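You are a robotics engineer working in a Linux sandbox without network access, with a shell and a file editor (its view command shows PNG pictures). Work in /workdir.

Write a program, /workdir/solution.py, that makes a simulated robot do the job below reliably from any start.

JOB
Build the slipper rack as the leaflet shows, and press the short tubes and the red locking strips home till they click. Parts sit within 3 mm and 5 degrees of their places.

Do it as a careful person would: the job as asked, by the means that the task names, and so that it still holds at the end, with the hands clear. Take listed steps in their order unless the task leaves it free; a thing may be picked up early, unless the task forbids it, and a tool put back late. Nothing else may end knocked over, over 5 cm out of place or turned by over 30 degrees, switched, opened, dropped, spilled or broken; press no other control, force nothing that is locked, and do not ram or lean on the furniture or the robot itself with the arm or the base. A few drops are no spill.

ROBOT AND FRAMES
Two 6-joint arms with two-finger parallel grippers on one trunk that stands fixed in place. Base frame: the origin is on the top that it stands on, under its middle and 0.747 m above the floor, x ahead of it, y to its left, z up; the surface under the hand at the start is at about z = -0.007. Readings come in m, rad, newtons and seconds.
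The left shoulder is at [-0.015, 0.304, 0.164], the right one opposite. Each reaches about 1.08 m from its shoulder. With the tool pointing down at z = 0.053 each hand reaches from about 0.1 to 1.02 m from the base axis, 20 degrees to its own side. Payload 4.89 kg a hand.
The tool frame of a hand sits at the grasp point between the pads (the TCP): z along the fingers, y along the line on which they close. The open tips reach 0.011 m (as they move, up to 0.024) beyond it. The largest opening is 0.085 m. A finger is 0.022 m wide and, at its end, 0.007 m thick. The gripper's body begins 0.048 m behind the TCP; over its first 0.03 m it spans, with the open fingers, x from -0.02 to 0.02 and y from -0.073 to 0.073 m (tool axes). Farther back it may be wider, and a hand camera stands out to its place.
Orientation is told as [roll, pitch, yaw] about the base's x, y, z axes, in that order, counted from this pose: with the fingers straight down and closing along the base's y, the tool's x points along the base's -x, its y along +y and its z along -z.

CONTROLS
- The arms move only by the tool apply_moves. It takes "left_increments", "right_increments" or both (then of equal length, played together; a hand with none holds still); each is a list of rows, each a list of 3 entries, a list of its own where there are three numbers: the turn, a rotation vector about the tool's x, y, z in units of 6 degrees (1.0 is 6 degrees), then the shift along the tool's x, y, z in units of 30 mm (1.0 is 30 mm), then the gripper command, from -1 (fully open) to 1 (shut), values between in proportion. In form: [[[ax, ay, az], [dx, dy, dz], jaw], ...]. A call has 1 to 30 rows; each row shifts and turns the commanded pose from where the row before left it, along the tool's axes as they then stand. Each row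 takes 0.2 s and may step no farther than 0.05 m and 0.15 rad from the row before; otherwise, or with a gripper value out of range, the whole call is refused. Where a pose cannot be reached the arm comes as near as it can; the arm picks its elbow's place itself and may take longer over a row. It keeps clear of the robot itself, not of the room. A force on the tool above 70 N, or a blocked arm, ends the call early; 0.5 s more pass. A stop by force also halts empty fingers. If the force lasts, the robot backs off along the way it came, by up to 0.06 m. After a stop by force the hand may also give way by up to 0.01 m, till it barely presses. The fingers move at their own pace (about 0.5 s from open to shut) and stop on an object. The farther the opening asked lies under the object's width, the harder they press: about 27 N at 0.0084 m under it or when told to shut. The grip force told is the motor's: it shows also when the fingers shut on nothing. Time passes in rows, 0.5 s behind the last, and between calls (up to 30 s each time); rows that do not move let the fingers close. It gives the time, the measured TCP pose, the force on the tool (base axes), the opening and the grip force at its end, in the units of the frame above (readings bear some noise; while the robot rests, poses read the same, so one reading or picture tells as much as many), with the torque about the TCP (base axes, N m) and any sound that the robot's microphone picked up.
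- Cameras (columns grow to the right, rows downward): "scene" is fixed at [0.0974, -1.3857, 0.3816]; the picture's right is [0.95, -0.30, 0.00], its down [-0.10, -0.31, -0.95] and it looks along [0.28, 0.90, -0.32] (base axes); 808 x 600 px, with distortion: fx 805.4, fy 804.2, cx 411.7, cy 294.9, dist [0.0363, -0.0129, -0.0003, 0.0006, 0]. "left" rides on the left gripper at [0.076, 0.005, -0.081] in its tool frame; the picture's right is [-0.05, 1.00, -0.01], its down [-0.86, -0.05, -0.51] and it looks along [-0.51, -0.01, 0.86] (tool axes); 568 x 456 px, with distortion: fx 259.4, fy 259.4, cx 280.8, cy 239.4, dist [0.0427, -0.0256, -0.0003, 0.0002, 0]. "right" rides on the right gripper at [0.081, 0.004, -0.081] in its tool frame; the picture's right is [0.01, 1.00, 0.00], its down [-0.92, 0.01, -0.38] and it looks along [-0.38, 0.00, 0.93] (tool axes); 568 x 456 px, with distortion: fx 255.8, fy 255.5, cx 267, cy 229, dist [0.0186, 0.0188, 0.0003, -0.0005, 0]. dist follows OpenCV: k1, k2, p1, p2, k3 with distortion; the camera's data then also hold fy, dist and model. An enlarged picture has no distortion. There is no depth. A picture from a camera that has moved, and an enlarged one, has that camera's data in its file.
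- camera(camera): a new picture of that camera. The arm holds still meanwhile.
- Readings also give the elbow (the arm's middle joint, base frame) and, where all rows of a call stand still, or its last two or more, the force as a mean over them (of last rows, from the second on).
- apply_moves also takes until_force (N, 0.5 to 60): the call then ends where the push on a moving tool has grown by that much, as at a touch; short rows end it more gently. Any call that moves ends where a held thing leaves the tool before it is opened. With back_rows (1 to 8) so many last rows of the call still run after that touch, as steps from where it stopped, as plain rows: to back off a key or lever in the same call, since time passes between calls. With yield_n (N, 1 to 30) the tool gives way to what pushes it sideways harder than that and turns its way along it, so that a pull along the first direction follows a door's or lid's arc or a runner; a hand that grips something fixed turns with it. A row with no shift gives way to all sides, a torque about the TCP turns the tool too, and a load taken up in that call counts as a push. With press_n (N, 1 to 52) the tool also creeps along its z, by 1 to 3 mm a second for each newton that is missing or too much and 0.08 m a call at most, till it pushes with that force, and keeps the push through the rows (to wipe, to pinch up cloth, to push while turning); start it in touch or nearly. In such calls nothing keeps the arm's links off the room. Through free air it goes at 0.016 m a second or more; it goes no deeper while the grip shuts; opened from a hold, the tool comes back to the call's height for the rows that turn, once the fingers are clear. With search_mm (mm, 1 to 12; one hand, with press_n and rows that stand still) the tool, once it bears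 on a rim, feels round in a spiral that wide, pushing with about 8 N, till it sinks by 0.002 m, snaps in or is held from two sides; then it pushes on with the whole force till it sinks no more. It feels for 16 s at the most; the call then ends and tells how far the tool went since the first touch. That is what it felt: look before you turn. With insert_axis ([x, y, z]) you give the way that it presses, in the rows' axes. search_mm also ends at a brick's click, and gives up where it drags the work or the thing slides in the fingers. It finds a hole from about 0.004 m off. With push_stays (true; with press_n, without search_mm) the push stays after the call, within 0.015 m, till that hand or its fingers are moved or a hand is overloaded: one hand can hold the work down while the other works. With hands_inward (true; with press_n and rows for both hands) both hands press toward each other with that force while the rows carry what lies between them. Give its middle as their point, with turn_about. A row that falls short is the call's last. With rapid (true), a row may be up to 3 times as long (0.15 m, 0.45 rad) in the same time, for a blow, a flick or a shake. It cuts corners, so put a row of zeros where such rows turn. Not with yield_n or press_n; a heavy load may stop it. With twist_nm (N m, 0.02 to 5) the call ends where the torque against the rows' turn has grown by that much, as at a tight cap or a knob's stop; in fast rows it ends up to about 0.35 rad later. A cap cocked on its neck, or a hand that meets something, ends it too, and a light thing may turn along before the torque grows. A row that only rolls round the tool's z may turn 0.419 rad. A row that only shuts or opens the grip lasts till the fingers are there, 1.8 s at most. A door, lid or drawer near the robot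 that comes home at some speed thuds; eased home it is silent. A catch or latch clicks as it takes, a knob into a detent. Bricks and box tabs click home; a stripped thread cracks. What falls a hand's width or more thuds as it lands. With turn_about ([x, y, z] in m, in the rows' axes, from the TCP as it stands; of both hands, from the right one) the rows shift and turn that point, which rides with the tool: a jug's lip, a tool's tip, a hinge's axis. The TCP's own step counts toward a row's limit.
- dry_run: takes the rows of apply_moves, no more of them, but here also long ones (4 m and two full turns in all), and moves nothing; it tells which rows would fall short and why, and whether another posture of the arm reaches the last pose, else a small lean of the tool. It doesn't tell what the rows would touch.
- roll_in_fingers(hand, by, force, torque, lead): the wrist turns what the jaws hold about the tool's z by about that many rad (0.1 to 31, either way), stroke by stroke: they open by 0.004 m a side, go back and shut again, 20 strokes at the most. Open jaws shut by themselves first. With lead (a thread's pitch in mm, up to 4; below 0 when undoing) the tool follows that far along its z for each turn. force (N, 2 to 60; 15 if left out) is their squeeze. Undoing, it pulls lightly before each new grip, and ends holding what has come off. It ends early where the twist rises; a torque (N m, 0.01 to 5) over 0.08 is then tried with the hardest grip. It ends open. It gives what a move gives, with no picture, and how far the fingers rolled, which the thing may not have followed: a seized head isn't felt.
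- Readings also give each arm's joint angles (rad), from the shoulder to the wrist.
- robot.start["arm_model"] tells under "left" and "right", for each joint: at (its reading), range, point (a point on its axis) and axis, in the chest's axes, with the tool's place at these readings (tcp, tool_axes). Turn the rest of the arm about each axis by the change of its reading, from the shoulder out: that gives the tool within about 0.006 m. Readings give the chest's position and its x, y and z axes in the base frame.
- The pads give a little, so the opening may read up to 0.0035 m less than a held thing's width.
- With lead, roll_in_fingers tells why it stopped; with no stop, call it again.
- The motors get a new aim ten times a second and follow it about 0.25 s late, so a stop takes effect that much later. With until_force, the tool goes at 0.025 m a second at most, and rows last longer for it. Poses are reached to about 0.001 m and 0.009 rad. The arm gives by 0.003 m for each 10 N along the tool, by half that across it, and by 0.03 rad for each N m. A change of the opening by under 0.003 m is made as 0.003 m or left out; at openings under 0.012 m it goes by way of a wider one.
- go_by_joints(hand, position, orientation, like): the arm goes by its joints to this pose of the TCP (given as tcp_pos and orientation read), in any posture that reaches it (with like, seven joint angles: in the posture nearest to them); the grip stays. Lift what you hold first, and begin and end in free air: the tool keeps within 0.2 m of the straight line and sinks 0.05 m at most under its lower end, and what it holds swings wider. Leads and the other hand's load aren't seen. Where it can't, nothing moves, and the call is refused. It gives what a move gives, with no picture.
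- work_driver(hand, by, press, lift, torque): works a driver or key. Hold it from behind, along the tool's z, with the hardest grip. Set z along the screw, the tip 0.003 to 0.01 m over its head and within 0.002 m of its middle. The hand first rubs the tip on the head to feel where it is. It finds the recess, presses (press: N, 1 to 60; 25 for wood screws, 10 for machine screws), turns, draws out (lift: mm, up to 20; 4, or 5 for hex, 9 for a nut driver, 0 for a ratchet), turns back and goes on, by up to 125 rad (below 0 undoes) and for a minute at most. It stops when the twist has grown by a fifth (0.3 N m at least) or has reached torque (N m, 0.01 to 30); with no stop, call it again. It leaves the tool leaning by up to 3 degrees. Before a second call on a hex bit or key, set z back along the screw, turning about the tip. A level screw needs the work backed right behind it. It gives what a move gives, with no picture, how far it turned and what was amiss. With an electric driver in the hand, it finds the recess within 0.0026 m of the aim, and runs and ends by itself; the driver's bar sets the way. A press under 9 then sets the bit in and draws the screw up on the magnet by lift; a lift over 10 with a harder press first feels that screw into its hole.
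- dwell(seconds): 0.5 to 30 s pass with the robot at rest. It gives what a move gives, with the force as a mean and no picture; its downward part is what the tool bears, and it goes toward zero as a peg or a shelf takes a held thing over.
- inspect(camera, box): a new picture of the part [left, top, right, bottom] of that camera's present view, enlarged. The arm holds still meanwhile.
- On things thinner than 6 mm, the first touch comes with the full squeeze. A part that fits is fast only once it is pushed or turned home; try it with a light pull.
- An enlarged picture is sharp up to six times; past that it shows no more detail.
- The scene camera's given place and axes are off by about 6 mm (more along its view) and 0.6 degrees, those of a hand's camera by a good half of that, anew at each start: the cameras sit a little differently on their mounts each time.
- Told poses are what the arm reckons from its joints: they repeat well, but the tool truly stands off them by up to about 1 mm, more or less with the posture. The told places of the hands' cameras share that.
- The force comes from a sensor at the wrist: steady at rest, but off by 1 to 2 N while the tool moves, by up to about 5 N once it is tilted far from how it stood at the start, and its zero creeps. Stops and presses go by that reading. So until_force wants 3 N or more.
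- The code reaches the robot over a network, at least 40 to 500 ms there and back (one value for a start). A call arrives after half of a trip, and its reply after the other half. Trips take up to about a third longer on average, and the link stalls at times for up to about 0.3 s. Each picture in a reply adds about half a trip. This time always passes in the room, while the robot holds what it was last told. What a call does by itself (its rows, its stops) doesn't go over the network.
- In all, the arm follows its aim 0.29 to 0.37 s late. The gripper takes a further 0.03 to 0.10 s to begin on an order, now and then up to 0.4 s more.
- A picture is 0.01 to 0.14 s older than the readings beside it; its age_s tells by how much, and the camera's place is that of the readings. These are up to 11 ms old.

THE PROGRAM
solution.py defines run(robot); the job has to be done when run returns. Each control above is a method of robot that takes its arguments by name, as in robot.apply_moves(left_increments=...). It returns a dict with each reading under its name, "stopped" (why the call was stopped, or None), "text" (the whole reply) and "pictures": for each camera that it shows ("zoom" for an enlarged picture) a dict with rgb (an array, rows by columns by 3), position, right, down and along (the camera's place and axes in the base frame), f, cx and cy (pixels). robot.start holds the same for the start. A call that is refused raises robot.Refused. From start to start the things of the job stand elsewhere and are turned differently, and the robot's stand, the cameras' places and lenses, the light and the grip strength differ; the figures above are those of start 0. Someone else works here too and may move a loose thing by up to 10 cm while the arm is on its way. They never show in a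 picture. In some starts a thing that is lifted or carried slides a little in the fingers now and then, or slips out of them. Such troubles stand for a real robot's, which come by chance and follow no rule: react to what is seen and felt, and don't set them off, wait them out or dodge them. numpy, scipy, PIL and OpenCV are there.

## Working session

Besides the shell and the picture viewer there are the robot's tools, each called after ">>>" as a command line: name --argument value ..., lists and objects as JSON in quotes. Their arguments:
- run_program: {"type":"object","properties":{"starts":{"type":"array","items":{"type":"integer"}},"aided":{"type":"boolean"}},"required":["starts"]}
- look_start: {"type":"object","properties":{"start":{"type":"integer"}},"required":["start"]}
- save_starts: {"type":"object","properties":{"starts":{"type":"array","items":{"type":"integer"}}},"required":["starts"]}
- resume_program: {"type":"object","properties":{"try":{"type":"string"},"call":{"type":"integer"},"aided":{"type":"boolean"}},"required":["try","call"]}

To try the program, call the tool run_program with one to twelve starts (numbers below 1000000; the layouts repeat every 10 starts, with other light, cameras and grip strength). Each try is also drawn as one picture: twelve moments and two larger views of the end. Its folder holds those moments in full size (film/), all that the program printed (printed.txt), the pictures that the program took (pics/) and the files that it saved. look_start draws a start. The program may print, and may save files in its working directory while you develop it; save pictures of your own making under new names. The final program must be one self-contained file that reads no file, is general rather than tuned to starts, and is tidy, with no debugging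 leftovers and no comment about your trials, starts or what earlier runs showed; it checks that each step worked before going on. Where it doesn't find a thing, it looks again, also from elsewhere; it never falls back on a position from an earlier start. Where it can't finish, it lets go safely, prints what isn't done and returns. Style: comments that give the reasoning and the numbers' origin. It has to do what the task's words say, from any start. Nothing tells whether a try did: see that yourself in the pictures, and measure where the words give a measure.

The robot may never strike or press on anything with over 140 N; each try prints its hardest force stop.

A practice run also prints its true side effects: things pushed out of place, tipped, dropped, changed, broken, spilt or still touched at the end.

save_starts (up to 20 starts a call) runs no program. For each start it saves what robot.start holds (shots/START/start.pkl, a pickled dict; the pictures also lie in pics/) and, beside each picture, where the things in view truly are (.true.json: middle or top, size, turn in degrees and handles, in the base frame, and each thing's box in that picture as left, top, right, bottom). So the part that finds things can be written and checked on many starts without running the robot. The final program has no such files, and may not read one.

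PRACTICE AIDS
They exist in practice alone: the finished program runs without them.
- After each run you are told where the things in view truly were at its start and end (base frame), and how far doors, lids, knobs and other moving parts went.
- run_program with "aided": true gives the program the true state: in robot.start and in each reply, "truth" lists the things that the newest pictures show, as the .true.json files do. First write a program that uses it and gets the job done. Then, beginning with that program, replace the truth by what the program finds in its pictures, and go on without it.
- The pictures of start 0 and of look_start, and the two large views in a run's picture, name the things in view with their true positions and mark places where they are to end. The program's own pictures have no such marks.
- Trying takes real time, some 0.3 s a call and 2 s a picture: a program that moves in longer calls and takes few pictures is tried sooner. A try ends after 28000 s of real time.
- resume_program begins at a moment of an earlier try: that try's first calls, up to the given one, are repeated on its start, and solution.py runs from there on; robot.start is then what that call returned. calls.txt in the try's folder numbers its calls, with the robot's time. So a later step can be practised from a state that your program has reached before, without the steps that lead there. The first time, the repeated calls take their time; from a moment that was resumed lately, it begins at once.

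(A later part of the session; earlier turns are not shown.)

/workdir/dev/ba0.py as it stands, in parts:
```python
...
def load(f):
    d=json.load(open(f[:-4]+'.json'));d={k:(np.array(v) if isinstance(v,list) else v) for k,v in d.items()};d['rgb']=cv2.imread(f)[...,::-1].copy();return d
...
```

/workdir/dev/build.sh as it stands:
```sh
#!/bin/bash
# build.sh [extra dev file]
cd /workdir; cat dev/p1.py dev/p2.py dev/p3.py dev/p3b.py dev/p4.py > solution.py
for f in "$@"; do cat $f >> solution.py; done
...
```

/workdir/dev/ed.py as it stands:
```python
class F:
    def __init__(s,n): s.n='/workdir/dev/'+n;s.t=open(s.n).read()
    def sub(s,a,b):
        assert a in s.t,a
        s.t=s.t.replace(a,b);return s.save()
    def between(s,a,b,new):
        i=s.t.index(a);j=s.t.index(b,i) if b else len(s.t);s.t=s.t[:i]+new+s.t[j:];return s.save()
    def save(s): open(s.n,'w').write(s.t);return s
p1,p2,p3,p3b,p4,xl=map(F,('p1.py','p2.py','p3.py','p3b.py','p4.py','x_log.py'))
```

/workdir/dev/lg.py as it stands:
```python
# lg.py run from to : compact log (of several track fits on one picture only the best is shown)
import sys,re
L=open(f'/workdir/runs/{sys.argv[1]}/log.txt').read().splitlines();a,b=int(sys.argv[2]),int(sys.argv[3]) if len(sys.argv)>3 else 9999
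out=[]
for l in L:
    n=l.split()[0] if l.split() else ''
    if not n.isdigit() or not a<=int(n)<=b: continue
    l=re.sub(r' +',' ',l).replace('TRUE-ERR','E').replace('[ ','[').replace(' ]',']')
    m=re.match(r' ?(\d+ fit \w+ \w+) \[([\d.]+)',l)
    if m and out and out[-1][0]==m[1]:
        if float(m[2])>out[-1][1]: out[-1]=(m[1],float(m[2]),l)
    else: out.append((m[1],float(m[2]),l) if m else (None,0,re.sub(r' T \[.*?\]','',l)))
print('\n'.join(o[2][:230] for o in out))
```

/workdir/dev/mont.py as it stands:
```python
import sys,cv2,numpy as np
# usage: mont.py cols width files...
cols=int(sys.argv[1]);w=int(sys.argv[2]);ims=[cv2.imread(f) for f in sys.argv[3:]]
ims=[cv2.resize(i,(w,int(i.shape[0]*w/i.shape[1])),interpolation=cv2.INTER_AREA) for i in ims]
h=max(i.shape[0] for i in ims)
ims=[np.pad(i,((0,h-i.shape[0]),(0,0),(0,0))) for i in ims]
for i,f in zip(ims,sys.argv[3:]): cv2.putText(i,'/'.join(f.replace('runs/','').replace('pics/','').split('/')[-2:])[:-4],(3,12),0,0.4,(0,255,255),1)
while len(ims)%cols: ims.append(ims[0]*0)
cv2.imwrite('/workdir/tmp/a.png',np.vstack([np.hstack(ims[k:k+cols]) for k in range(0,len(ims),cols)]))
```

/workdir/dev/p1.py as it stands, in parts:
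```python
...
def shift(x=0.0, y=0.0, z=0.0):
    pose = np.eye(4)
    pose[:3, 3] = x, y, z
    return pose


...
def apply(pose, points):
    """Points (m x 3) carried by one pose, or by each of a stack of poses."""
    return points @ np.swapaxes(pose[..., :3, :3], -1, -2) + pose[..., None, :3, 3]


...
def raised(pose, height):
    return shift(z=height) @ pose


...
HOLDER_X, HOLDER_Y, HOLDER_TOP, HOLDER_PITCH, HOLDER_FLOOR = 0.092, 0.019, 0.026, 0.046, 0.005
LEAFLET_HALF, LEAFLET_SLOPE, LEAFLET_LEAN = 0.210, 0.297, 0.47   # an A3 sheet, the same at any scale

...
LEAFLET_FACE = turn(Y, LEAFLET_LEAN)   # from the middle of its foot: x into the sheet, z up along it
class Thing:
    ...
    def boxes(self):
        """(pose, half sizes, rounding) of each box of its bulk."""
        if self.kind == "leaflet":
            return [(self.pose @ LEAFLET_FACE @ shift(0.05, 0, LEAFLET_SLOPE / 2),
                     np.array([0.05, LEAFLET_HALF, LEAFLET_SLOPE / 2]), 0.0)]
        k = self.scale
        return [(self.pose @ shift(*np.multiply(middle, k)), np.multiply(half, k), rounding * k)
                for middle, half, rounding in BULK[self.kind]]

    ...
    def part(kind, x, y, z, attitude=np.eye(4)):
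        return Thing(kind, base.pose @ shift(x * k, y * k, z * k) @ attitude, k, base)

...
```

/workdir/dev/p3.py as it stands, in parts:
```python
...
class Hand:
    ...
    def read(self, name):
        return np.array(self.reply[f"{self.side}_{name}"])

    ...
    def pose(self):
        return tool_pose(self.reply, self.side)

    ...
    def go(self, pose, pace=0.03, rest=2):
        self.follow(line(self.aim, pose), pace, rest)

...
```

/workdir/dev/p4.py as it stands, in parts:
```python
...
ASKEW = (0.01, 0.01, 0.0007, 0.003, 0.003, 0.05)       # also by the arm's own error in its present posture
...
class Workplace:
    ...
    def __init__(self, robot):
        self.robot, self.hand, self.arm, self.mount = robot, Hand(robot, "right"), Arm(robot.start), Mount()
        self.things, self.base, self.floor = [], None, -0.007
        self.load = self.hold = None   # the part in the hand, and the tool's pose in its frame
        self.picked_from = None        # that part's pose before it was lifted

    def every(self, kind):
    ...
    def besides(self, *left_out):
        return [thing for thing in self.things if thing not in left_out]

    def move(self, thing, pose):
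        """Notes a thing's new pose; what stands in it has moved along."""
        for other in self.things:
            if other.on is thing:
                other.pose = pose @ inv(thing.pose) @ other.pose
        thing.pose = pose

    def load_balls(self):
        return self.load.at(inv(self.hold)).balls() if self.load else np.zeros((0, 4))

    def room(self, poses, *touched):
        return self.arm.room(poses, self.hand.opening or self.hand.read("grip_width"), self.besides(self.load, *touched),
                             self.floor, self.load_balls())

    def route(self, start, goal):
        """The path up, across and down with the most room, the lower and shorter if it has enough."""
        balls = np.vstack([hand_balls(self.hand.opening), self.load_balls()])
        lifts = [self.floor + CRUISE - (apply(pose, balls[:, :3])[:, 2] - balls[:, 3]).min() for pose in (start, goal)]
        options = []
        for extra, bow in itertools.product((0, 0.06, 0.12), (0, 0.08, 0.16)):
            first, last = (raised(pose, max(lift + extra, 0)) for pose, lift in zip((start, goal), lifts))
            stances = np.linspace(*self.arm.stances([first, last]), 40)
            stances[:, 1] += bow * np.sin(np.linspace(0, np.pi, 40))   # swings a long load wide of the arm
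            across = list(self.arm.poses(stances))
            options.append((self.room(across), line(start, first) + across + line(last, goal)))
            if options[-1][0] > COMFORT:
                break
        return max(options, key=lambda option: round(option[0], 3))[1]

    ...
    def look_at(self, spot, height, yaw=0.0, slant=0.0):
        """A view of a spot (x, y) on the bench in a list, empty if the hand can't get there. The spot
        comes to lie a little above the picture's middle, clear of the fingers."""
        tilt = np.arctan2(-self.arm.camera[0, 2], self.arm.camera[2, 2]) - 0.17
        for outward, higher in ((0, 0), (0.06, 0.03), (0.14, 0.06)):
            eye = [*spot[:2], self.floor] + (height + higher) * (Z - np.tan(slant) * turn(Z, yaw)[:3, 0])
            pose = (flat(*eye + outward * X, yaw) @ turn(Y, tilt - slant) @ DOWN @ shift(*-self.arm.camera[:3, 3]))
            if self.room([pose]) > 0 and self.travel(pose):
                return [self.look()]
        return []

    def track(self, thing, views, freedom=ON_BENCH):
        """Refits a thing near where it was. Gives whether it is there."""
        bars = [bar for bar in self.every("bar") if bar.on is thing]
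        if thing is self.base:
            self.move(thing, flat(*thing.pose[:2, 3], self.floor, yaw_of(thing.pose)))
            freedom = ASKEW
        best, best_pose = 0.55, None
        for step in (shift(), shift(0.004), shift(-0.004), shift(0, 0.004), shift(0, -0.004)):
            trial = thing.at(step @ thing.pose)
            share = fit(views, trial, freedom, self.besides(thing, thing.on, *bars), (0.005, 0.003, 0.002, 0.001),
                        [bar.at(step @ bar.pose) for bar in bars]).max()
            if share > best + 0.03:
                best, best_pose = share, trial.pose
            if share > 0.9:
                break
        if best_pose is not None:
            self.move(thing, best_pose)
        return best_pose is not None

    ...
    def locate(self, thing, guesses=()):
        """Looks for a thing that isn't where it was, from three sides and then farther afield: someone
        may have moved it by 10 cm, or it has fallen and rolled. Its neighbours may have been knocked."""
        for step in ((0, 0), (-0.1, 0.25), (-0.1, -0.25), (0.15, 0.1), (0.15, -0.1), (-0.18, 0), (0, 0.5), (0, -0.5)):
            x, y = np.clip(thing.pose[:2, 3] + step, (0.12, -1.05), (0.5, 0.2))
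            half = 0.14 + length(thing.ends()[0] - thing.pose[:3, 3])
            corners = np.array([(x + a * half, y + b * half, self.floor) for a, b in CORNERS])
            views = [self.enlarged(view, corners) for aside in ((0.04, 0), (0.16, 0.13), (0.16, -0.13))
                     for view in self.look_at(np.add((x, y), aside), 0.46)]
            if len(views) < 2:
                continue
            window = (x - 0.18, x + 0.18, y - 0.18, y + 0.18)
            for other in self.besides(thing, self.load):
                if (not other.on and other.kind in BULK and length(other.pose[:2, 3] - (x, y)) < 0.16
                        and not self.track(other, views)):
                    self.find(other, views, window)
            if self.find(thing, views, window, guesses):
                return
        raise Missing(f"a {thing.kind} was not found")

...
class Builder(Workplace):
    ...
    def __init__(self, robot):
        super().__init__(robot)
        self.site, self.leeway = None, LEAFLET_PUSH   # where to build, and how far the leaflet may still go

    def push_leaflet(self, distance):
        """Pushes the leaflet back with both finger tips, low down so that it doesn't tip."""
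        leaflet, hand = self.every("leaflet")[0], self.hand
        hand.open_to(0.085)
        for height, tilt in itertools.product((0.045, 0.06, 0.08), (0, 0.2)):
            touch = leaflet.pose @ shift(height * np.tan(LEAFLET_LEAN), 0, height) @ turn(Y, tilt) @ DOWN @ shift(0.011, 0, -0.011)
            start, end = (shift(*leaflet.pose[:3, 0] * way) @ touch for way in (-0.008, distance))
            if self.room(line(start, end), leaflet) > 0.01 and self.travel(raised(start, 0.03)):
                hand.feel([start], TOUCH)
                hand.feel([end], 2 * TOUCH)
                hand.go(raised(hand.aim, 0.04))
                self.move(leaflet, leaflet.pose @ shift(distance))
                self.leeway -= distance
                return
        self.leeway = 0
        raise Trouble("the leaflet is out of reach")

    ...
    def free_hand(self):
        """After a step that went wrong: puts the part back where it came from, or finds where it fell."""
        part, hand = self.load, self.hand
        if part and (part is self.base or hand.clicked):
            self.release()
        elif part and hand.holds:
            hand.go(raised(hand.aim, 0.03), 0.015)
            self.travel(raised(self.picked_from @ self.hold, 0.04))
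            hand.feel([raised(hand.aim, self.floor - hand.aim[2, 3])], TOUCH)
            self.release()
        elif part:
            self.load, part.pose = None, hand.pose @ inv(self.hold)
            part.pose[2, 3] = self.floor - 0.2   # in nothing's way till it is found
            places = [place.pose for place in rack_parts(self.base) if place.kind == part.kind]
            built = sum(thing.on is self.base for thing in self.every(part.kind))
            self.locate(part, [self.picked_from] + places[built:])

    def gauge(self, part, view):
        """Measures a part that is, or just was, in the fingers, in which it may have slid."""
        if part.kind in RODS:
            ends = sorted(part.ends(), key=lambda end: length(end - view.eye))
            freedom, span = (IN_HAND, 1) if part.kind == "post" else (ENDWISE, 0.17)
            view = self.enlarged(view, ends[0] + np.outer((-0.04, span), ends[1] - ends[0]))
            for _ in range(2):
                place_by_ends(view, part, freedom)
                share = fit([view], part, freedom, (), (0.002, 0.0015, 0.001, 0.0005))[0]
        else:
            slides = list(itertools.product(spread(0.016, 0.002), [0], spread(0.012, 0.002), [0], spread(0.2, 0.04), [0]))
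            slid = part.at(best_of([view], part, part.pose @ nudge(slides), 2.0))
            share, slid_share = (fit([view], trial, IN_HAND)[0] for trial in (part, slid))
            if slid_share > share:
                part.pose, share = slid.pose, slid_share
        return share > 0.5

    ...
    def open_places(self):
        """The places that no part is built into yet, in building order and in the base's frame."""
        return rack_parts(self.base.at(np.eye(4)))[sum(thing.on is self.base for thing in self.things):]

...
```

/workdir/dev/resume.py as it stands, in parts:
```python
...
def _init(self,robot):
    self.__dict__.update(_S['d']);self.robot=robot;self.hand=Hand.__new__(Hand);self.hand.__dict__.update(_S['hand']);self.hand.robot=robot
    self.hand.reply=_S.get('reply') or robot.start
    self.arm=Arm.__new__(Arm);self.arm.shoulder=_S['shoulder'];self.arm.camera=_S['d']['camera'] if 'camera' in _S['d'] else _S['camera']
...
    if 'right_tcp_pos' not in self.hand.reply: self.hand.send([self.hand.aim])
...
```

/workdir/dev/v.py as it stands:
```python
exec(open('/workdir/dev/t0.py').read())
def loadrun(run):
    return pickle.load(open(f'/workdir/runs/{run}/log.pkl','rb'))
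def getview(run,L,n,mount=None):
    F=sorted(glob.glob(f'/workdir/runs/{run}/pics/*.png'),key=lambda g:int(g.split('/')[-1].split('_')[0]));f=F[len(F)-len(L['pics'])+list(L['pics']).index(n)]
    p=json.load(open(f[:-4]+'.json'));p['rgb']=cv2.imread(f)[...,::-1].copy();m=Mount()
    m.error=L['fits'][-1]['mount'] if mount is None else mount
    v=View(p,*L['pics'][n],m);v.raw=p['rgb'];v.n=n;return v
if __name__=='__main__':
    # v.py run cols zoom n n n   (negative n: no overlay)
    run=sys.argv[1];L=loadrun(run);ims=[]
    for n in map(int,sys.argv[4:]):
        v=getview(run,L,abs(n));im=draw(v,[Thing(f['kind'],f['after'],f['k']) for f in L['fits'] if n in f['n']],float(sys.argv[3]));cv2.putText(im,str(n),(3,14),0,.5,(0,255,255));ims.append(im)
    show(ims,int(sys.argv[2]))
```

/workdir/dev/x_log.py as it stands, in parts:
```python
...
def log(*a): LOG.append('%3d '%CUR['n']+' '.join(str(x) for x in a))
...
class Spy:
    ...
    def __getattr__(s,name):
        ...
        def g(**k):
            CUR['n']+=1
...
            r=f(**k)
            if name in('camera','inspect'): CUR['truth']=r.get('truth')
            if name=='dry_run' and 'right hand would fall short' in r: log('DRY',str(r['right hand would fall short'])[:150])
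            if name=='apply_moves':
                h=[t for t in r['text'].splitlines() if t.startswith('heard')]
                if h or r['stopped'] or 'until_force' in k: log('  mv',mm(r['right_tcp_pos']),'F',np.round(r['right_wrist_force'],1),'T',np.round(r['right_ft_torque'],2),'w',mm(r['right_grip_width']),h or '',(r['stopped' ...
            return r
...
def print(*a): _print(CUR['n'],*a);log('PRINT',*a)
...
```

```bash
cd /workdir; python3 dev/lg.py 016_start22 178 198 | cut -c1-250; python3 dev/lg.py 016_start22 0 | grep -E "gauge|seat|over" | cut -c1-90; python3 dev/lg.py 016_start27 0 | grep -E "gauge|seat|over|FAILED" | cut -c1-90;  sed -n '183,190p' runs/016_start22/calls.txt; python3 dev/v.py 016_start22 3 1 -183 -190 -191
```

```text
178 fit track base [0.97] [-0.2 0.1 -0.4 2.1 1.3 -0.3] E [0.1 0.8 0.3] 
179 seat tube True [1.] [0.1 0.2 0.0 0.0 0.1 -1.1] E [-0.2 -0.1 -0.8] dz 16
179 > build_in tube [34.0 0.0 163.0]
181 hold [-54.0 0.0 16.0] stance [[0.34, 0.35, 0.11, -0.0, 1.57, 0.72], [-0.67, 0.3, 0.25, -0.0, 1.57, -2.15]]
184 fit track rest [0.85] [0.7 -0.2 -0.0 0.0 0.0 -4.5] E [-1.1 -0.4 0.8] 
185 mv [350.5 -177.4 27.1] F [0. 0.7 0.2] w [19.6] 
187 mv [350.1 -177.5 60.9] F [-0.2 0.9 -0.3] w [0.0] row 5 : the held thing left the tool; the commanded pose is now the measured one
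187 PRINT Trying again: a part slipped out of the fingers.
197 mv [614.0 -107.6 349.6] F [-0.3 1.3 0.5] w [0.0] row 5 : the arm was blocked; the commanded pose is now the measured one
197 PRINT Trying again: the arm was stopped on its way (stopped in row 5 (right hand): the arm was blocked; the commanded pose is now the measured one).
197 > build_in tube [34.0 0.0 163.0]
197 PRINT Trying again: no grasp of a tube is within reach.
197 > build_in tube [34.0 0.0 163.0]
197 PRINT Trying again: no grasp of a tube is within reach.
197 > build_in tube [34.0 0.0 163.0]
 60 gauge post True [1.] [-0.6 -0.2 0.2 0.0 -3.5 -1.3] E [-0.4 0.9 0.2]
 61 over post [0.9]
 80 gauge post True [1.] [-0.4 -0.3 1.4 -0.0 -1.7 1.2] E [-0.3 1.1 0.1]
 81 over post [0.9]
 99 gauge post True [0.96] [-0.7 -0.2 -0.5 -0.0 2.0 -1.4] E [-0.4 0.3 -0.3]
100 over post [1.7]
118 gauge post True [1.] [-2.1 -0.3 -0.4 -0.0 7.1 0.8] E [0.1 0.3 -0.6]
119 over post [1.1]
137 gauge bar True [0.94] [0.3 -0.3 -0.7 0.2 -2.9 1.0] E [-0.8 0.6 -0.8]
138 over bar [-1.3]
153 gauge bar True [1.] [-0.1 -0.1 -3.0 0.1 37.4 3.1] E [0.5 0.9 -0.0] tilt 2
156 gauge bar True [0.98] [-0.1 0.1 -0.0 0.0 1.2 0.9] E [0.3 1.0 -0.3] tilt 1
157 over bar [-0.6]
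174 gauge tube True [1.] [0.1 -0.3 -0.0 0.0 -0.1 0.8] E [-0.3 0.6 1.1] dz 19
175 over tube [1.3]
175 over tube [1.3]
179 seat tube True [1.] [0.1 0.2 0.0 0.0 0.1 -1.1] E [-0.2 -0.1 -0.8] dz 16
210 gauge tube True [1.] [0.1 -0.3 -0.0 0.0 -0.2 0.9] E [0.2 0.1 0.4] dz 15
211 over tube [0.8]
211 over tube [0.8]
215 seat tube True [0.95] [0.4 -0.0 0.0 0.0 0.0 0.4] E [0.7 0.1 -0.4] dz 14
227 gauge tube True [1.] [0.4 -0.3 0.0 -0.0 0.2 1.5] E [-0.5 0.5 4.1] dz 30
228 over tube [1.2]
228 over tube [1.2]
232 seat tube True [1.] [0.2 0.4 -0.0 -0.0 -0.0 -1.2] E [-0.2 1.0 -0.7] dz 14
244 gauge tube True [1.] [0.7 -0.3 0.1 -0.0 0.3 1.4] E [-0.1 0.8 3.1] dz 24
245 over tube [1.0]
245 over tube [1.0]
249 seat tube True [1.] [0.1 0.4 -0.0 -0.0 -0.1 -1.2] E [-0.2 1.1 -0.5] dz 14
 55 gauge post True [0.98] [-0.9 0.5 0.5 0.0 -0.2 0.1] E [-0.2 -0.0 0.1]
 56 over post [1.8]
 76 gauge post True [0.98] [0.7 0.5 1.0 0.0 0.9 -0.3] E [0.7 -0.1 0.7]
 77 over post [1.4]
 97 gauge post True [1.] [0.6 0.5 -0.0 0.0 -0.2 0.7] E [-0.1 0.0 0.1]
 98 over post [2.1]
118 gauge post True [1.] [0.7 0.5 -0.2 0.0 4.6 -0.5] E [0.5 -0.5 0.4]
119 over post [1.8]
138 gauge bar True [0.84] [-2.1 0.5 -8.4 -0.2 108.6 0.5] E [0.3 1.2 0.2] tilt 6
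141 gauge bar True [0.88] [-0.1 0.1 -0.0 -0.0 1.0 0.7] E [0.4 0.9 -0.6]
142 over bar [-0.9]
157 gauge bar True [0.98] [0.1 0.5 0.3 -0.2 1.2 -2.1] E [0.5 -0.5 -0.4]
158 over bar [-1.1]
175 gauge tube True [0.95] [0.4 0.3 0.0 0.0 0.1 -1.2] E [-0.5 0.2 0.4] dz 13
176 over tube [-0.1]
176 over tube [-0.1]
180 seat tube True [1.] [0.4 0.1 0.0 -0.0 0.1 0.8] E [-0.6 0.8 -1.0] dz 13
194 gauge tube True [0.95] [-0.8 0.4 -0.0 -0.0 -0.0 -1.0] E [0.7 -0.1 -0.4] dz 14
195 over tube [0.1]
195 over tube [0.1]
199 seat tube True [0.95] [0.3 -0.1 0.0 -0.0 0.0 0.9] E [0.7 0.2 -0.8] dz 13
214 gauge tube True [0.95] [-0.5 0.4 -0.0 -0.0 -0.0 -1.2] E [0.5 0.3 -0.8] dz 13
215 over tube [-0.3]
215 over tube [-0.3]
219 seat tube True [1.] [0.1 0.4 0.0 0.0 0.0 -1.1] E [0.7 -0.0 -1.0] dz 13
232 gauge tube True [0.95] [-0.4 0.3 0.0 0.0 0.1 -1.1] E [-0.4 0.8 0.2] dz 14
233 over tube [-0.4]
233 over tube [-0.4]
237 seat tube True [0.9] [-1.0 0.2 -0.0 0.0 0.0 -0.5] E [-0.1 -0.2 -0.6] dz 13
250 gauge tube True [0.95] [-0.1 0.2 0.0 0.0 0.1 -0.7] E [-0.4 0.5 0.2] dz 13
251 over tube [-0.2]
251 over tube [-0.2]
255 seat tube True [1.] [0.8 -0.2 0.0 -0.0 0.1 1.4] E [0.3 1.0 -0.3] dz 13
268 gauge strip True [1.] [-0.5 0.6 -3.6 -0.1 51.0 0.8] E [0.3 1.2 -1.0] tilt 3
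271 gauge strip True [1.] [-0.0 0.0 -0.2 0.0 4.4 0.6] E [0.9 1.0 -1.0]
287 gauge strip True [1.] [-0.3 0.6 -1.1 -0.1 6.4 0.4] E [0.3 0.8 -0.9] tilt 1
183 440.4 s apply_moves
184 440.9 s camera
185 445.2 s apply_moves
186 446.7 s apply_moves
187 448.5 s apply_moves
188 449.0 s dry_run
189 453.1 s apply_moves
190 453.6 s cameraTraceback (most recent call last):
  File "/workdir/dev/v.py", line 13, in <module>
    v=getview(run,L,abs(n));im=draw(v,[Thing(f['kind'],f['after'],f['k']) for f in L['fits'] if n in f['n']],float(sys.argv[3]));cv2.putText(im,str(n),(3,14),0,.5,(0,255,255));ims.append(im)
  File "/workdir/dev/v.py", line 5, in getview
    F=sorted(glob.glob(f'/workdir/runs/{run}/pics/*.png'),key=lambda g:int(g.split('/')[-1].split('_')[0]));f=F[len(F)-len(L['pics'])+list(L['pics']).index(n)]
                                                                                                                                      ~~~~~~~~~~~~~~~~~~~~~^^^
ValueError: 183 is not in list
```

```bash
cd /workdir; sed -n '190,200p' runs/016_start22/calls.txt; ls runs/016_start22/film; cat > tmp/a.py <<'E'
exec(open('/workdir/dev/t0.py').read())
L=pickle.load(open('/workdir/runs/016_start22/log.pkl','rb'))
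s=L['state'][197];print(s['reply']['text'][:1500]);print({n:L['pics'][n][0][:3,3] for n in L['pics'] if 184<n<200})
E
python3 tmp/a.py
```

```text
190 453.6 s camera
191 454.3 s inspect
192 455.0 s dry_run
193 458.1 s apply_moves
194 458.6 s camera
195 459.2 s inspect
196 459.9 s dry_run
197 461.7 s apply_moves
198 464.6 s dry_run
199 465.1 s dry_run
200 465.7 s dry_run
00_0s.png
01_24s.png
02_58s.png
03_91s.png
04_120s.png
05_149s.png
06_202s.png
07_258s.png
08_324s.png
09_401s.png
10_500s.png
11_586s.png
t: 461.7
left_tcp_pos: [0.4197, 0.3294, 0.4]
left_orientation: [0.0, 0.0, 0.0]
left_wrist_force: [-0.3, -0.1, 0.8]
left_ft_torque: [0.05, -0.05, -0.01]
left_grip_width: 0.0851
left_finger_force: 0.0
left_joint angles: [-0.122, -0.332, 0.0, 1.707, 1.375, 1.571, -0.122]
left_elbow: [-0.077, 0.3959, 0.5661]
right_tcp_pos: [0.614, -0.1076, 0.3496]
right_orientation: [0.002, 0.349, 0.003]
right_wrist_force: [-0.3, 1.3, 0.5]
right_ft_torque: [-0.23, -0.05, 0.06]
right_grip_width: 0.0
right_finger_force: 19.0
right_joint angles: [0.265, 0.539, 0.0, 0.822, 1.025, 1.48, 0.248]
right_elbow: [0.269, -0.3561, 0.5289]
right joints allow a turn about the tool's z of: [2.793, -3.316]
the right wrist leant on something, up to 29 N
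chest position: [-0.0, 0.0002, 0.164]
chest axes: [[1.0, 0.0, 0.0001], [0.0, 1.0, 0.0], [-0.0001, 0.0, 1.0]]
stops so far: 1
stopped in row 5 (right hand): the arm was blocked; the commanded pose is now the measured one
{190: array([ 0.488 , -0.1988,  0.3495]), 191: array([ 0.488 , -0.1988,  0.3495]), 194: array([ 0.6083, -0.0685,  0.3493]), 195: array([ 0.6082, -0.0685,  0.3494])}
```

```bash
cd /workdir; python3 dev/mont.py 2 800 runs/016_start22/film/09_401s.png start0/pics/000_scene.png
```

```text
(no output)
```

View /workdir/tmp/a.png

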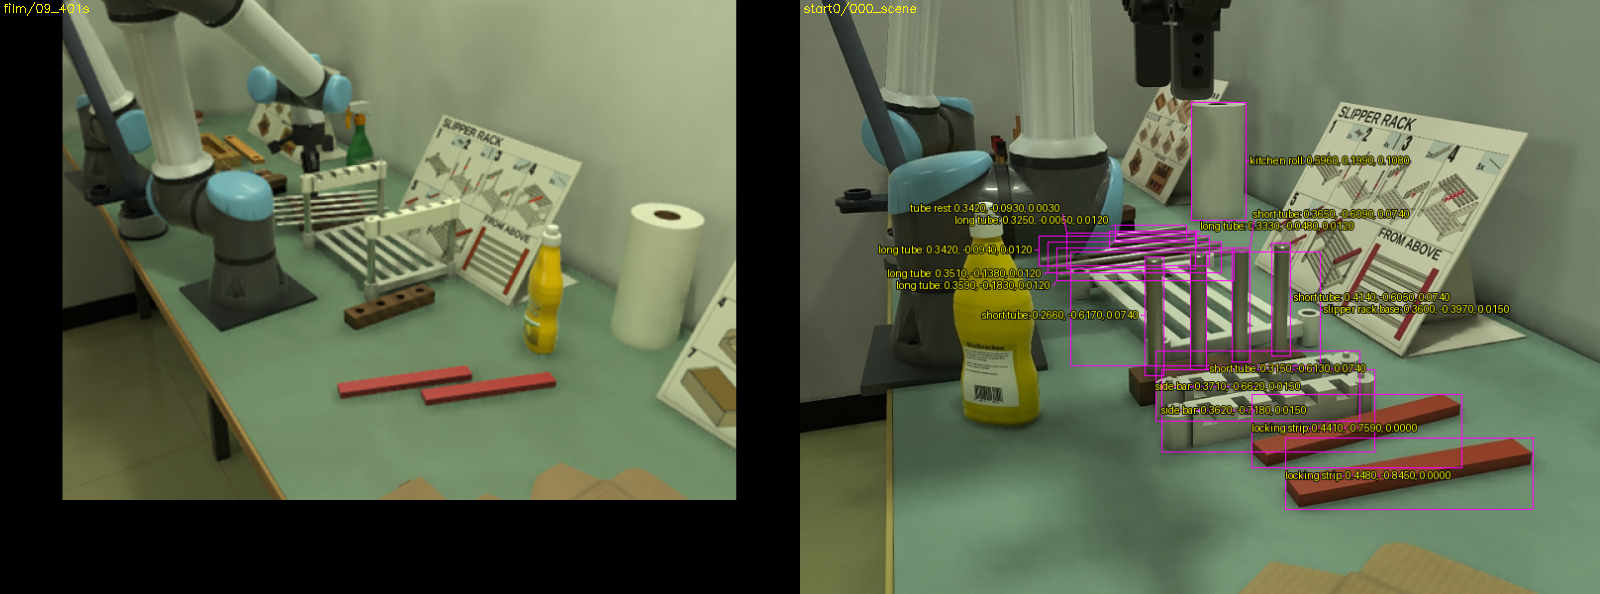

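```bash
cd /workdir
cat > tmp/e.py <<'E'
exec(open('/workdir/dev/ed.py').read())
p1.between('''        if self.kind == "leaflet":''','''        k = self.scale
        return [(self.pose @ shift(*np''','''        if self.kind == "leaflet":   # and the room's wall, which can't be nearer than the back of its stand
            wall = apply(self.pose, np.array([(LEAFLET_DEPTH, y, 0) for y in (LEAFLET_HALF, -LEAFLET_HALF)]))[:, 0].max()
            return [(self.pose @ LEAFLET_FACE @ shift(0.05, 0, LEAFLET_SLOPE / 2),
                     np.array([0.05, LEAFLET_HALF, LEAFLET_SLOPE / 2]), 0.0), (shift(wall + 2), np.full(3, 2.0), 0.0)]
''')
p1.sub('''LEAFLET_HALF, LEAFLET_SLOPE, LEAFLET_LEAN = 0.210, 0.297, 0.47   # an A3 sheet, the same at any scale''','''LEAFLET_HALF, LEAFLET_SLOPE, LEAFLET_LEAN, LEAFLET_DEPTH = 0.210, 0.297, 0.47, 0.19   # A3, whatever the kit's scale''')
p4.sub("for outward, higher in ((0, 0), (0.06, 0.03), (0.14, 0.06)):","for outward, higher in ((0, 0), (0.06, 0.03), (-0.08, 0.03), (0.14, 0.06)):")
p4.sub('''for aside in ((0.04, 0), (0.16, 0.13), (0.16, -0.13))
                     for view in self.look_at(np.add((x, y), aside), 0.46)]''','''for aside in ((0, -0.03), (0.1, -0.16), (-0.1, -0.16))
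                     for view in self.look_at(np.add((x, y), aside), 0.46, -np.pi / 2)]''')
p4.sub('''        self.picked_from = None        # that part's pose before it was lifted
''','')
p4.sub('''the leaflet may still go
''','''the leaflet may still go
        self.picked_from = self.fallen = None         # where the last part was picked up; a part that is astray
''')
p4.between('''        elif part:
            self.load, part.pose''','''    def gauge''','''        elif part:   # till it is found, it counts as lying under the bench, in nothing's way
            self.load, self.fallen, part.pose = None, part, shift(*hand.pose[:2, 3], self.floor - 0.2)
        if self.fallen:
            self.locate(self.fallen, [self.picked_from, self.base.pose @ self.open_places()[0].pose])
            self.fallen = None

''')
p4.sub('''            freedom = ASKEW
''','''            freedom = ASKEW
        freedom = (np.reshape(freedom, (2, 3)) @ np.abs(thing.pose[:3, :3])).ravel()   # into the thing's own axes
''')
p4.sub('''    def room(self, poses, *touched):
        return self.arm.room(poses, self.hand.opening or self.hand.read("grip_width"), self.besides(self.load, *touched),
                             self.floor, self.load_balls())
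''','''    def room(self, poses, touched=None, droop=0.0):
        opening = self.hand.opening or self.hand.read("grip_width")
        return self.arm.room(poses, opening, self.besides(self.load, touched), self.floor,
                             self.load_balls() + (0, 0, 0, droop))
''')
p4.sub('''            options.append((self.room(across), line''','''            # A long part that turns in the fingers hangs up to 2 cm lower.
            options.append((self.room(across, droop=0.02), line''')
p4.sub('''                hand.go(raised(hand.aim, 0.04))
                self.move(leaflet, leaflet.pose @ shift(distance))
''','''                self.move(leaflet, leaflet.pose @ shift((hand.pose - touch)[:3, 3] @ leaflet.pose[:3, 0]))
                hand.go(raised(hand.aim, 0.04))
''')
xl.sub("h=[t for t in r['text'].splitlines() if t.startswith('heard')]","h=[t for t in r['text'].splitlines() if t.startswith('heard') or 'leant' in t]")
t=open('/workdir/dev/v.py').read()
E
python3 tmp/e.py; python3 dev/resume.py 016_start22; sed -i "s/    self.base=self.things\[0\]/    self.__dict__.setdefault('fallen',None);self.base=self.things[0]/" dev/resume.py; python3 dev/resume.py 016_start22 187
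```

```text
[30, 47, 66, 86, 105, 124, 141, 160, 179, 187, 197, 215, 232, 249]
NO ATTR {'TOP', 'CELL', 'append'}
lines 1427 long [96, 150, 490, 602, 656, 811, 1113, 1174, 1276]
```

>>> resume_program --try "016_start22" --call 187 --aided true

```text
start 22: the program ran to its end; ended at 466 s after 12 calls; force stops 0; side effects: none; picture: runs/017_start22/film.png
truly, at the start (base frame, m): slipper rack base middle [0.267, -0.418, 0.013], turned -91.0 degrees; side bar middle [0.163, -0.712, 0.013], turned -88.0 degrees; side bar middle [0.208, -0.758, 0.013], turned -88.0 degrees; long tube middle [0.449, -0.08, 0.011], turned 158.0 degrees; long tube middle [0.433, -0.119, 0.011], turned 158.0 degrees; long tube middle [0.417, -0.158, 0.011], turned 158.0 degrees; long tube middle [0.401, -0.197, 0.011], turned 158.0 degrees; long tube middle [0.385, -0.235, 0.011], turned 158.0 degrees; short tube middle [0.179, -0.633, 0.068], turned -136.0 degrees; short tube middle [0.225, -0.634, 0.068], turned 174.0 degrees; short tube middle [0.271, -0.636, 0.068], turned -141.0 degrees; short tube middle [0.317, -0.637, 0.068], turned 144.0 degrees; locking strip middle [0.13, -0.831, -0.001], turned -112.0 degrees; locking strip middle [0.226, -0.921, -0.001], turned -112.0 degrees; washing-up liquid middle [0.394, -0.872, 0.106], turned -123.0 degrees; shoe cleaner spray middle [0.621, 0.013, 0.106], turned 6.0 degrees
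truly, at the end (base frame, m): slipper rack base middle [0.352, -0.446, 0.013], turned -95.0 degrees; side bar middle [0.341, -0.583, 0.15], turned 85.0 degrees; side bar middle [0.365, -0.308, 0.15], turned -95.0 degrees; long tube middle [0.449, -0.08, 0.011], turned 158.0 degrees; long tube middle [0.433, -0.119, 0.011], turned 158.0 degrees; long tube middle [0.417, -0.158, 0.011], turned 158.0 degrees; long tube middle [0.4, -0.197, 0.011], turned 158.0 degrees; long tube middle [0.42, -0.451, 0.157], turned -95.0 degrees; short tube middle [0.459, -0.316, 0.078], turned 76.0 degrees; short tube middle [0.435, -0.592, 0.078], turned 53.0 degrees; short tube middle [0.27, -0.3, 0.078], turned 53.0 degrees; short tube middle [0.246, -0.575, 0.078], turned 73.0 degrees; locking strip middle [0.13, -0.831, -0.001], turned -112.0 degrees; locking strip middle [0.226, -0.921, -0.001], turned -112.0 degrees; leaflet middle [0.661, 0.421, 0.126], turned -96.0 degrees; peg middle [0.401, 0.202, 0.006], turned -96.0 degrees
199 Traceback (most recent call last):
  File "solution.py", line 1507, in run
    try: _run(Spy(robot))
         ~~~~^^^^^^^^^^^^
  File "solution.py", line 1421, in run
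    step()
    ~~~~^^
  File "solution.py", line 1389, in build
    self.free_hand()
    ~~~~~~~~~~~~~~^^
  File "solution.py", line 1478, in g
    r=f(self,*a,**k)
  File "solution.py", line 1263, in free_hand
    self.locate(self.fallen, [self.picked_from, self.base.pose @ self.open_places()[0].pose])
    ~~~~~~~~~~~^^^^^^^^^^^^^^^^^^^^^^^^^^^^^^^^^^^^^^^^^^^^^^^^^^^^^^^^^^^^^^^^^^^^^^^^^^^^^^
  File "solution.py", line 1478, in g
    r=f(self,*a,**k)
  File "solution.py", line 1105, in locate
    if self.find(thing, views, window, guesses):
       ~~~~~~~~~^^^^^^^^^^^^^^^^^^^^^^^^^^^^^^^
  File "solution.py", line 1083, in find
    return self.find_part(thing, views, window, guesses or [thing.pose])
           ~~~~~~~~~~~~~~^^^^^^^^^^^^^^^^^^^^^^^^^^^^^^^^^^^^^^^^^^^^^^^
  File "solution.py", line 1498, in fp
    i=len(FITS);QUIET.append(1);FINDS.append(dict(n=[v.n for v in views],window=window,guesses=guesses,part=self.things.index(part),state=snapshot(self),truth=CUR['truth']));r=_fp(self,part,views,window,guesses);QUIET.pop()
                                                                                                                                          ~~~~~~~~^^^^^^
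  File "solution.py", line 1469, in snapshot
    return dict(d=pickle.loads(pickle.dumps(d)),things=[{**t.__dict__,'on':ix(t.on)} for t in B.things],load=ix(B.load),mount=B.mount.error,hand={k:v for k,v in B.hand.__dict__.items() if k not in('robot','reply')},shoulder=B.arm.shoulder,camera=B.arm.camera,reply={k:v for k,v in B.hand.reply.items() if k not in('pictures','truth')})
                               ~~~~~~~~~~~~^^^
_pickle.PicklingError: Can't pickle <class '<run_path>.Thing'>: import of module '<run_path>' failed

199 calls 199 real 15s
```

```bash
cd /workdir; ls; ls dev; cat dev/build.sh; cat dev/x_log.py; cat dev/resume.py; cat dev/ed.py
```

```text
dev
pics
runs
shots
solution.py
start0
tmp
ba0.py
build.sh
ed.py
geo0.py
lg.py
lib0.py
lint.py
mont.py
ortho0.py
p1.py
p2.py
p3.py
p3b.py
p4.py
resume.py
t0.py
t1.py
t2.py
t3.py
t4.py
t5.py
v.py
x_log.py
x_survey.py
z.py
#!/bin/bash
# build.sh [extra dev file]
cd /workdir; cat dev/p1.py dev/p2.py dev/p3.py dev/p3b.py dev/p4.py > solution.py
for f in "$@"; do cat $f >> solution.py; done
python3 -B -c "import runpy;runpy.run_path(\"solution.py\")" && python3 dev/lint.py


# ---- dev hooks
import pickle, time, traceback, sys
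np.set_printoptions(precision=4, suppress=True, linewidth=200)
LOG=[];QUIET=[];FINDS=[];FITS=[];PICS={};STATE={};CUR={'n':0,'B':None,'truth':None}
def log(*a): LOG.append('%3d '%CUR['n']+' '.join(str(x) for x in a))
def mm(v): return '['+' '.join('%.1f'%(x*1000) for x in np.ravel(v))+']'
TN={'bar':'side bar','strip':'locking strip','holder':'tube holder','rest':'tube rest','tube':'long tube','post':'short tube','leaflet':'leaflet','base':'slipper rack base'}
def terr(th):
    c=[t for t in CUR['truth'] or [] if t['name']==TN[th.kind]]
    if not c: return ''
    p=apply(th.pose,np.array([{'base':(0,0,.02),'bar':(0,0,.02),'strip':(0,0,.006),'holder':(0,0,.013),'rest':(0,0,.009),'leaflet':(.0965/th.scale,0,.1325/th.scale)}.get(th.kind,(0,0,0))])*th.scale)[0]
    t=min(c,key=lambda t:length(p-t['centre']));return 'TRUE-ERR '+mm(p-t['centre'])+(' tilt %s'%t['tilt'] if t.get('tilt') and th.kind!='tube' else ' dz %.0f'%(1000*np.diff(t['foot_top_z'])[0]) if th.kind=='tube' else '')
class Spy:
    def __init__(s,r): s.r=r;s.start=r.start;s.Refused=r.Refused
    def __getattr__(s,name):
        f=getattr(s.r,name)
        def g(**k):
            CUR['n']+=1
            if CUR['n']>900: raise RuntimeError('call cap')
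            r=f(**k)
            if name in('camera','inspect'): CUR['truth']=r.get('truth')
            if name=='dry_run' and 'right hand would fall short' in r: log('DRY',str(r['right hand would fall short'])[:150])
            if name=='apply_moves':
                h=[t for t in r['text'].splitlines() if t.startswith('heard') or 'leant' in t]
                if h or r['stopped'] or 'until_force' in k: log('  mv',mm(r['right_tcp_pos']),'F',np.round(r['right_wrist_force'],1),'T',np.round(r['right_ft_torque'],2),'w',mm(r['right_grip_width']),h or '',(r['stopped'] or '').replace('stopped in row','row').replace('(right hand)','').replace('the force on the tool changed','F')[:(20 if 'force on' in (r['stopped'] or '') else 200)])
            return r
        return g
_vi=View.__init__
def _v(self,picture,tool,opening,mount):
    _vi(self,picture,tool,opening,mount);self.n=CUR['n'];PICS[self.n]=(tool,float(opening))
View.__init__=_v
_fit=fit
def fit(views,thing,freedom,others=(),*a,**k):
    p=thing.pose;r=_fit(views,thing,freedom,others,*a,**k);who=sys._getframe(1).f_code.co_name
    if who!='sightings':
        if not QUIET: log('  fit',who,thing.kind,r.round(2),mm(offset(p,thing.pose)),terr(thing),'prior '+terr(thing.at(p))[9:] if who=='gauge' else '')
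        FITS.append(dict(share=r,n=[v.n for v in views],who=who,kind=thing.kind,k=thing.scale,before=p,after=thing.pose,mount=views[0].mount.error,freedom=freedom,others=[(o.kind,o.pose) for o in others]))
    return r
def snapshot(B):
    ix=lambda t:None if t is None else B.things.index(t)
    d={k:v for k,v in B.__dict__.items() if k not in('robot','hand','arm','mount','things','base','load')}
    return dict(d=pickle.loads(pickle.dumps(d)),things=[{**t.__dict__,'on':ix(t.on)} for t in B.things],load=ix(B.load),mount=B.mount.error,hand={k:v for k,v in B.hand.__dict__.items() if k not in('robot','reply')},shoulder=B.arm.shoulder,camera=B.arm.camera,reply={k:v for k,v in B.hand.reply.items() if k not in('pictures','truth')})
def wrap(cls,name,quiet=False):
    f=getattr(cls,name)
    def g(self,*a,**k):
        CUR['B']=self
        if name in('build_in','free_hand'): STATE[CUR['n']]=snapshot(self)
        d=' '.join(x.kind if isinstance(x,Thing) else x if isinstance(x,str) else mm(x[:3,3]) if getattr(x,'shape',0)==(4,4) else '' for x in a)
        p=a[0].pose if a and isinstance(a[0],Thing) else None
        if not quiet: log('>',name,d)
        r=f(self,*a,**k)
        if name=='plan': log('  hold',mm(r[0][:3,3]),'stance',self.arm.stances([a[0].pose@r[1]@r[0],a[1]@r[2]@r[0]]).round(2).tolist())
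        elif name=='locate': log('  locate',d,r,mm(offset(p,a[0].pose)),terr(a[0]))
        elif name=='take_stock': log('  stock',r,[(t.kind,mm(t.pose[:2,3])) for t in self.things if t.on is None],'k %.4f'%self.base.scale,mm(self.floor))
        elif r is False or r is np.False_: log('  FAILED',name,d)
        return r
    setattr(cls,name,g)
for _n in ('push_leaflet','make_room','build_in','set_in','press_on'): wrap(Builder,_n)
for _n in ('plan','locate','travel','take_stock','track','free_hand'): wrap(Builder,_n,True)
_ho=Builder.height_over
def ho(self,g):
    r=_ho(self,g);log('  over',self.load.kind,mm(r));return r
Builder.height_over=ho
_gauge=Builder.gauge
def gauge(self,part,view):
    p=part.pose;QUIET.append(1);r=_gauge(self,part,view);QUIET.pop()
    log('  gauge' if self.load else '  seat',part.kind,r,FITS[-1]['share'].round(2),mm(offset(p,part.pose)),terr(part));return r
Builder.gauge=gauge
_fp=Builder.find_part
def fp(self,part,views,window,guesses):
    i=len(FITS);QUIET.append(1);FINDS.append(dict(n=[v.n for v in views],window=window,guesses=guesses,part=self.things.index(part),state=snapshot(self),truth=CUR['truth']));r=_fp(self,part,views,window,guesses);QUIET.pop()
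    c=sorted([(f['share'].mean()+scores(views,part,f['after'][None],0)[0],f['share'].mean(),mm(f['after'][:3,3]),terr(part.at(f['after']))) for f in FITS[i:]],reverse=True)[:3]
    log('  find',part.kind,r,' | '.join('%.2f (%.2f) %s %s'%x for x in c));return r
Builder.find_part=fp
_print=print
def print(*a): _print(CUR['n'],*a);log('PRINT',*a)
_run=run
def run(robot):
    t=time.time()
    try: _run(Spy(robot))
    except Exception: print(traceback.format_exc())
    finally:
        open('log.txt','w').write('\n'.join(LOG)+'\n');pickle.dump(dict(finds=FINDS,fits=FITS,pics=PICS,state=STATE),open('log.pkl','wb'));print('calls',CUR['n'],'real %.0fs'%(time.time()-t))
# resume.py run call  -> builds solution.py that goes on from the saved state
import pickle,sys,os,base64
L=pickle.load(open(f'/workdir/runs/{sys.argv[1]}/log.pkl','rb'))
if len(sys.argv)<3: print(list(L['state']));sys.exit()
n=int(sys.argv[2])
open('/workdir/tmp/x_res.py','w').write(f'''
import base64
_S=pickle.loads(base64.b64decode({base64.b64encode(pickle.dumps(L['state'][n]))!r}));CUR['n']={n}
def _init(self,robot):
    self.__dict__.update(_S['d']);self.robot=robot;self.hand=Hand.__new__(Hand);self.hand.__dict__.update(_S['hand']);self.hand.robot=robot
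    self.hand.reply=_S.get('reply') or robot.start
    self.arm=Arm.__new__(Arm);self.arm.shoulder=_S['shoulder'];self.arm.camera=_S['d']['camera'] if 'camera' in _S['d'] else _S['camera']
    self.mount=Mount();self.mount.error=_S['mount'];self.things=[object.__new__(Clutter if t['kind']=='clutter' else Thing) for t in _S['things']]
    for t,d in zip(self.things,_S['things']): t.__dict__.update(d);t.on=None if d['on'] is None else self.things[d['on']]
    self.__dict__.setdefault('fallen',None);self.base=self.things[0];self.load=None if _S['load'] is None else self.things[_S['load']]
    if 'right_tcp_pos' not in self.hand.reply: self.hand.send([self.hand.aim])
_init0=Builder.__init__
Builder.__init__=_init;Builder.survey=lambda self:None
def park_left(robot): pass
''')
os.system('/workdir/dev/build.sh dev/x_log.py tmp/x_res.py '+' '.join(sys.argv[3:]))
class F:
    def __init__(s,n): s.n='/workdir/dev/'+n;s.t=open(s.n).read()
    def sub(s,a,b):
        assert a in s.t,a
        s.t=s.t.replace(a,b);return s.save()
    def between(s,a,b,new):
        i=s.t.index(a);j=s.t.index(b,i) if b else len(s.t);s.t=s.t[:i]+new+s.t[j:];return s.save()
    def save(s): open(s.n,'w').write(s.t);return s
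p1,p2,p3,p3b,p4,xl=map(F,('p1.py','p2.py','p3.py','p3b.py','p4.py','x_log.py'))
```

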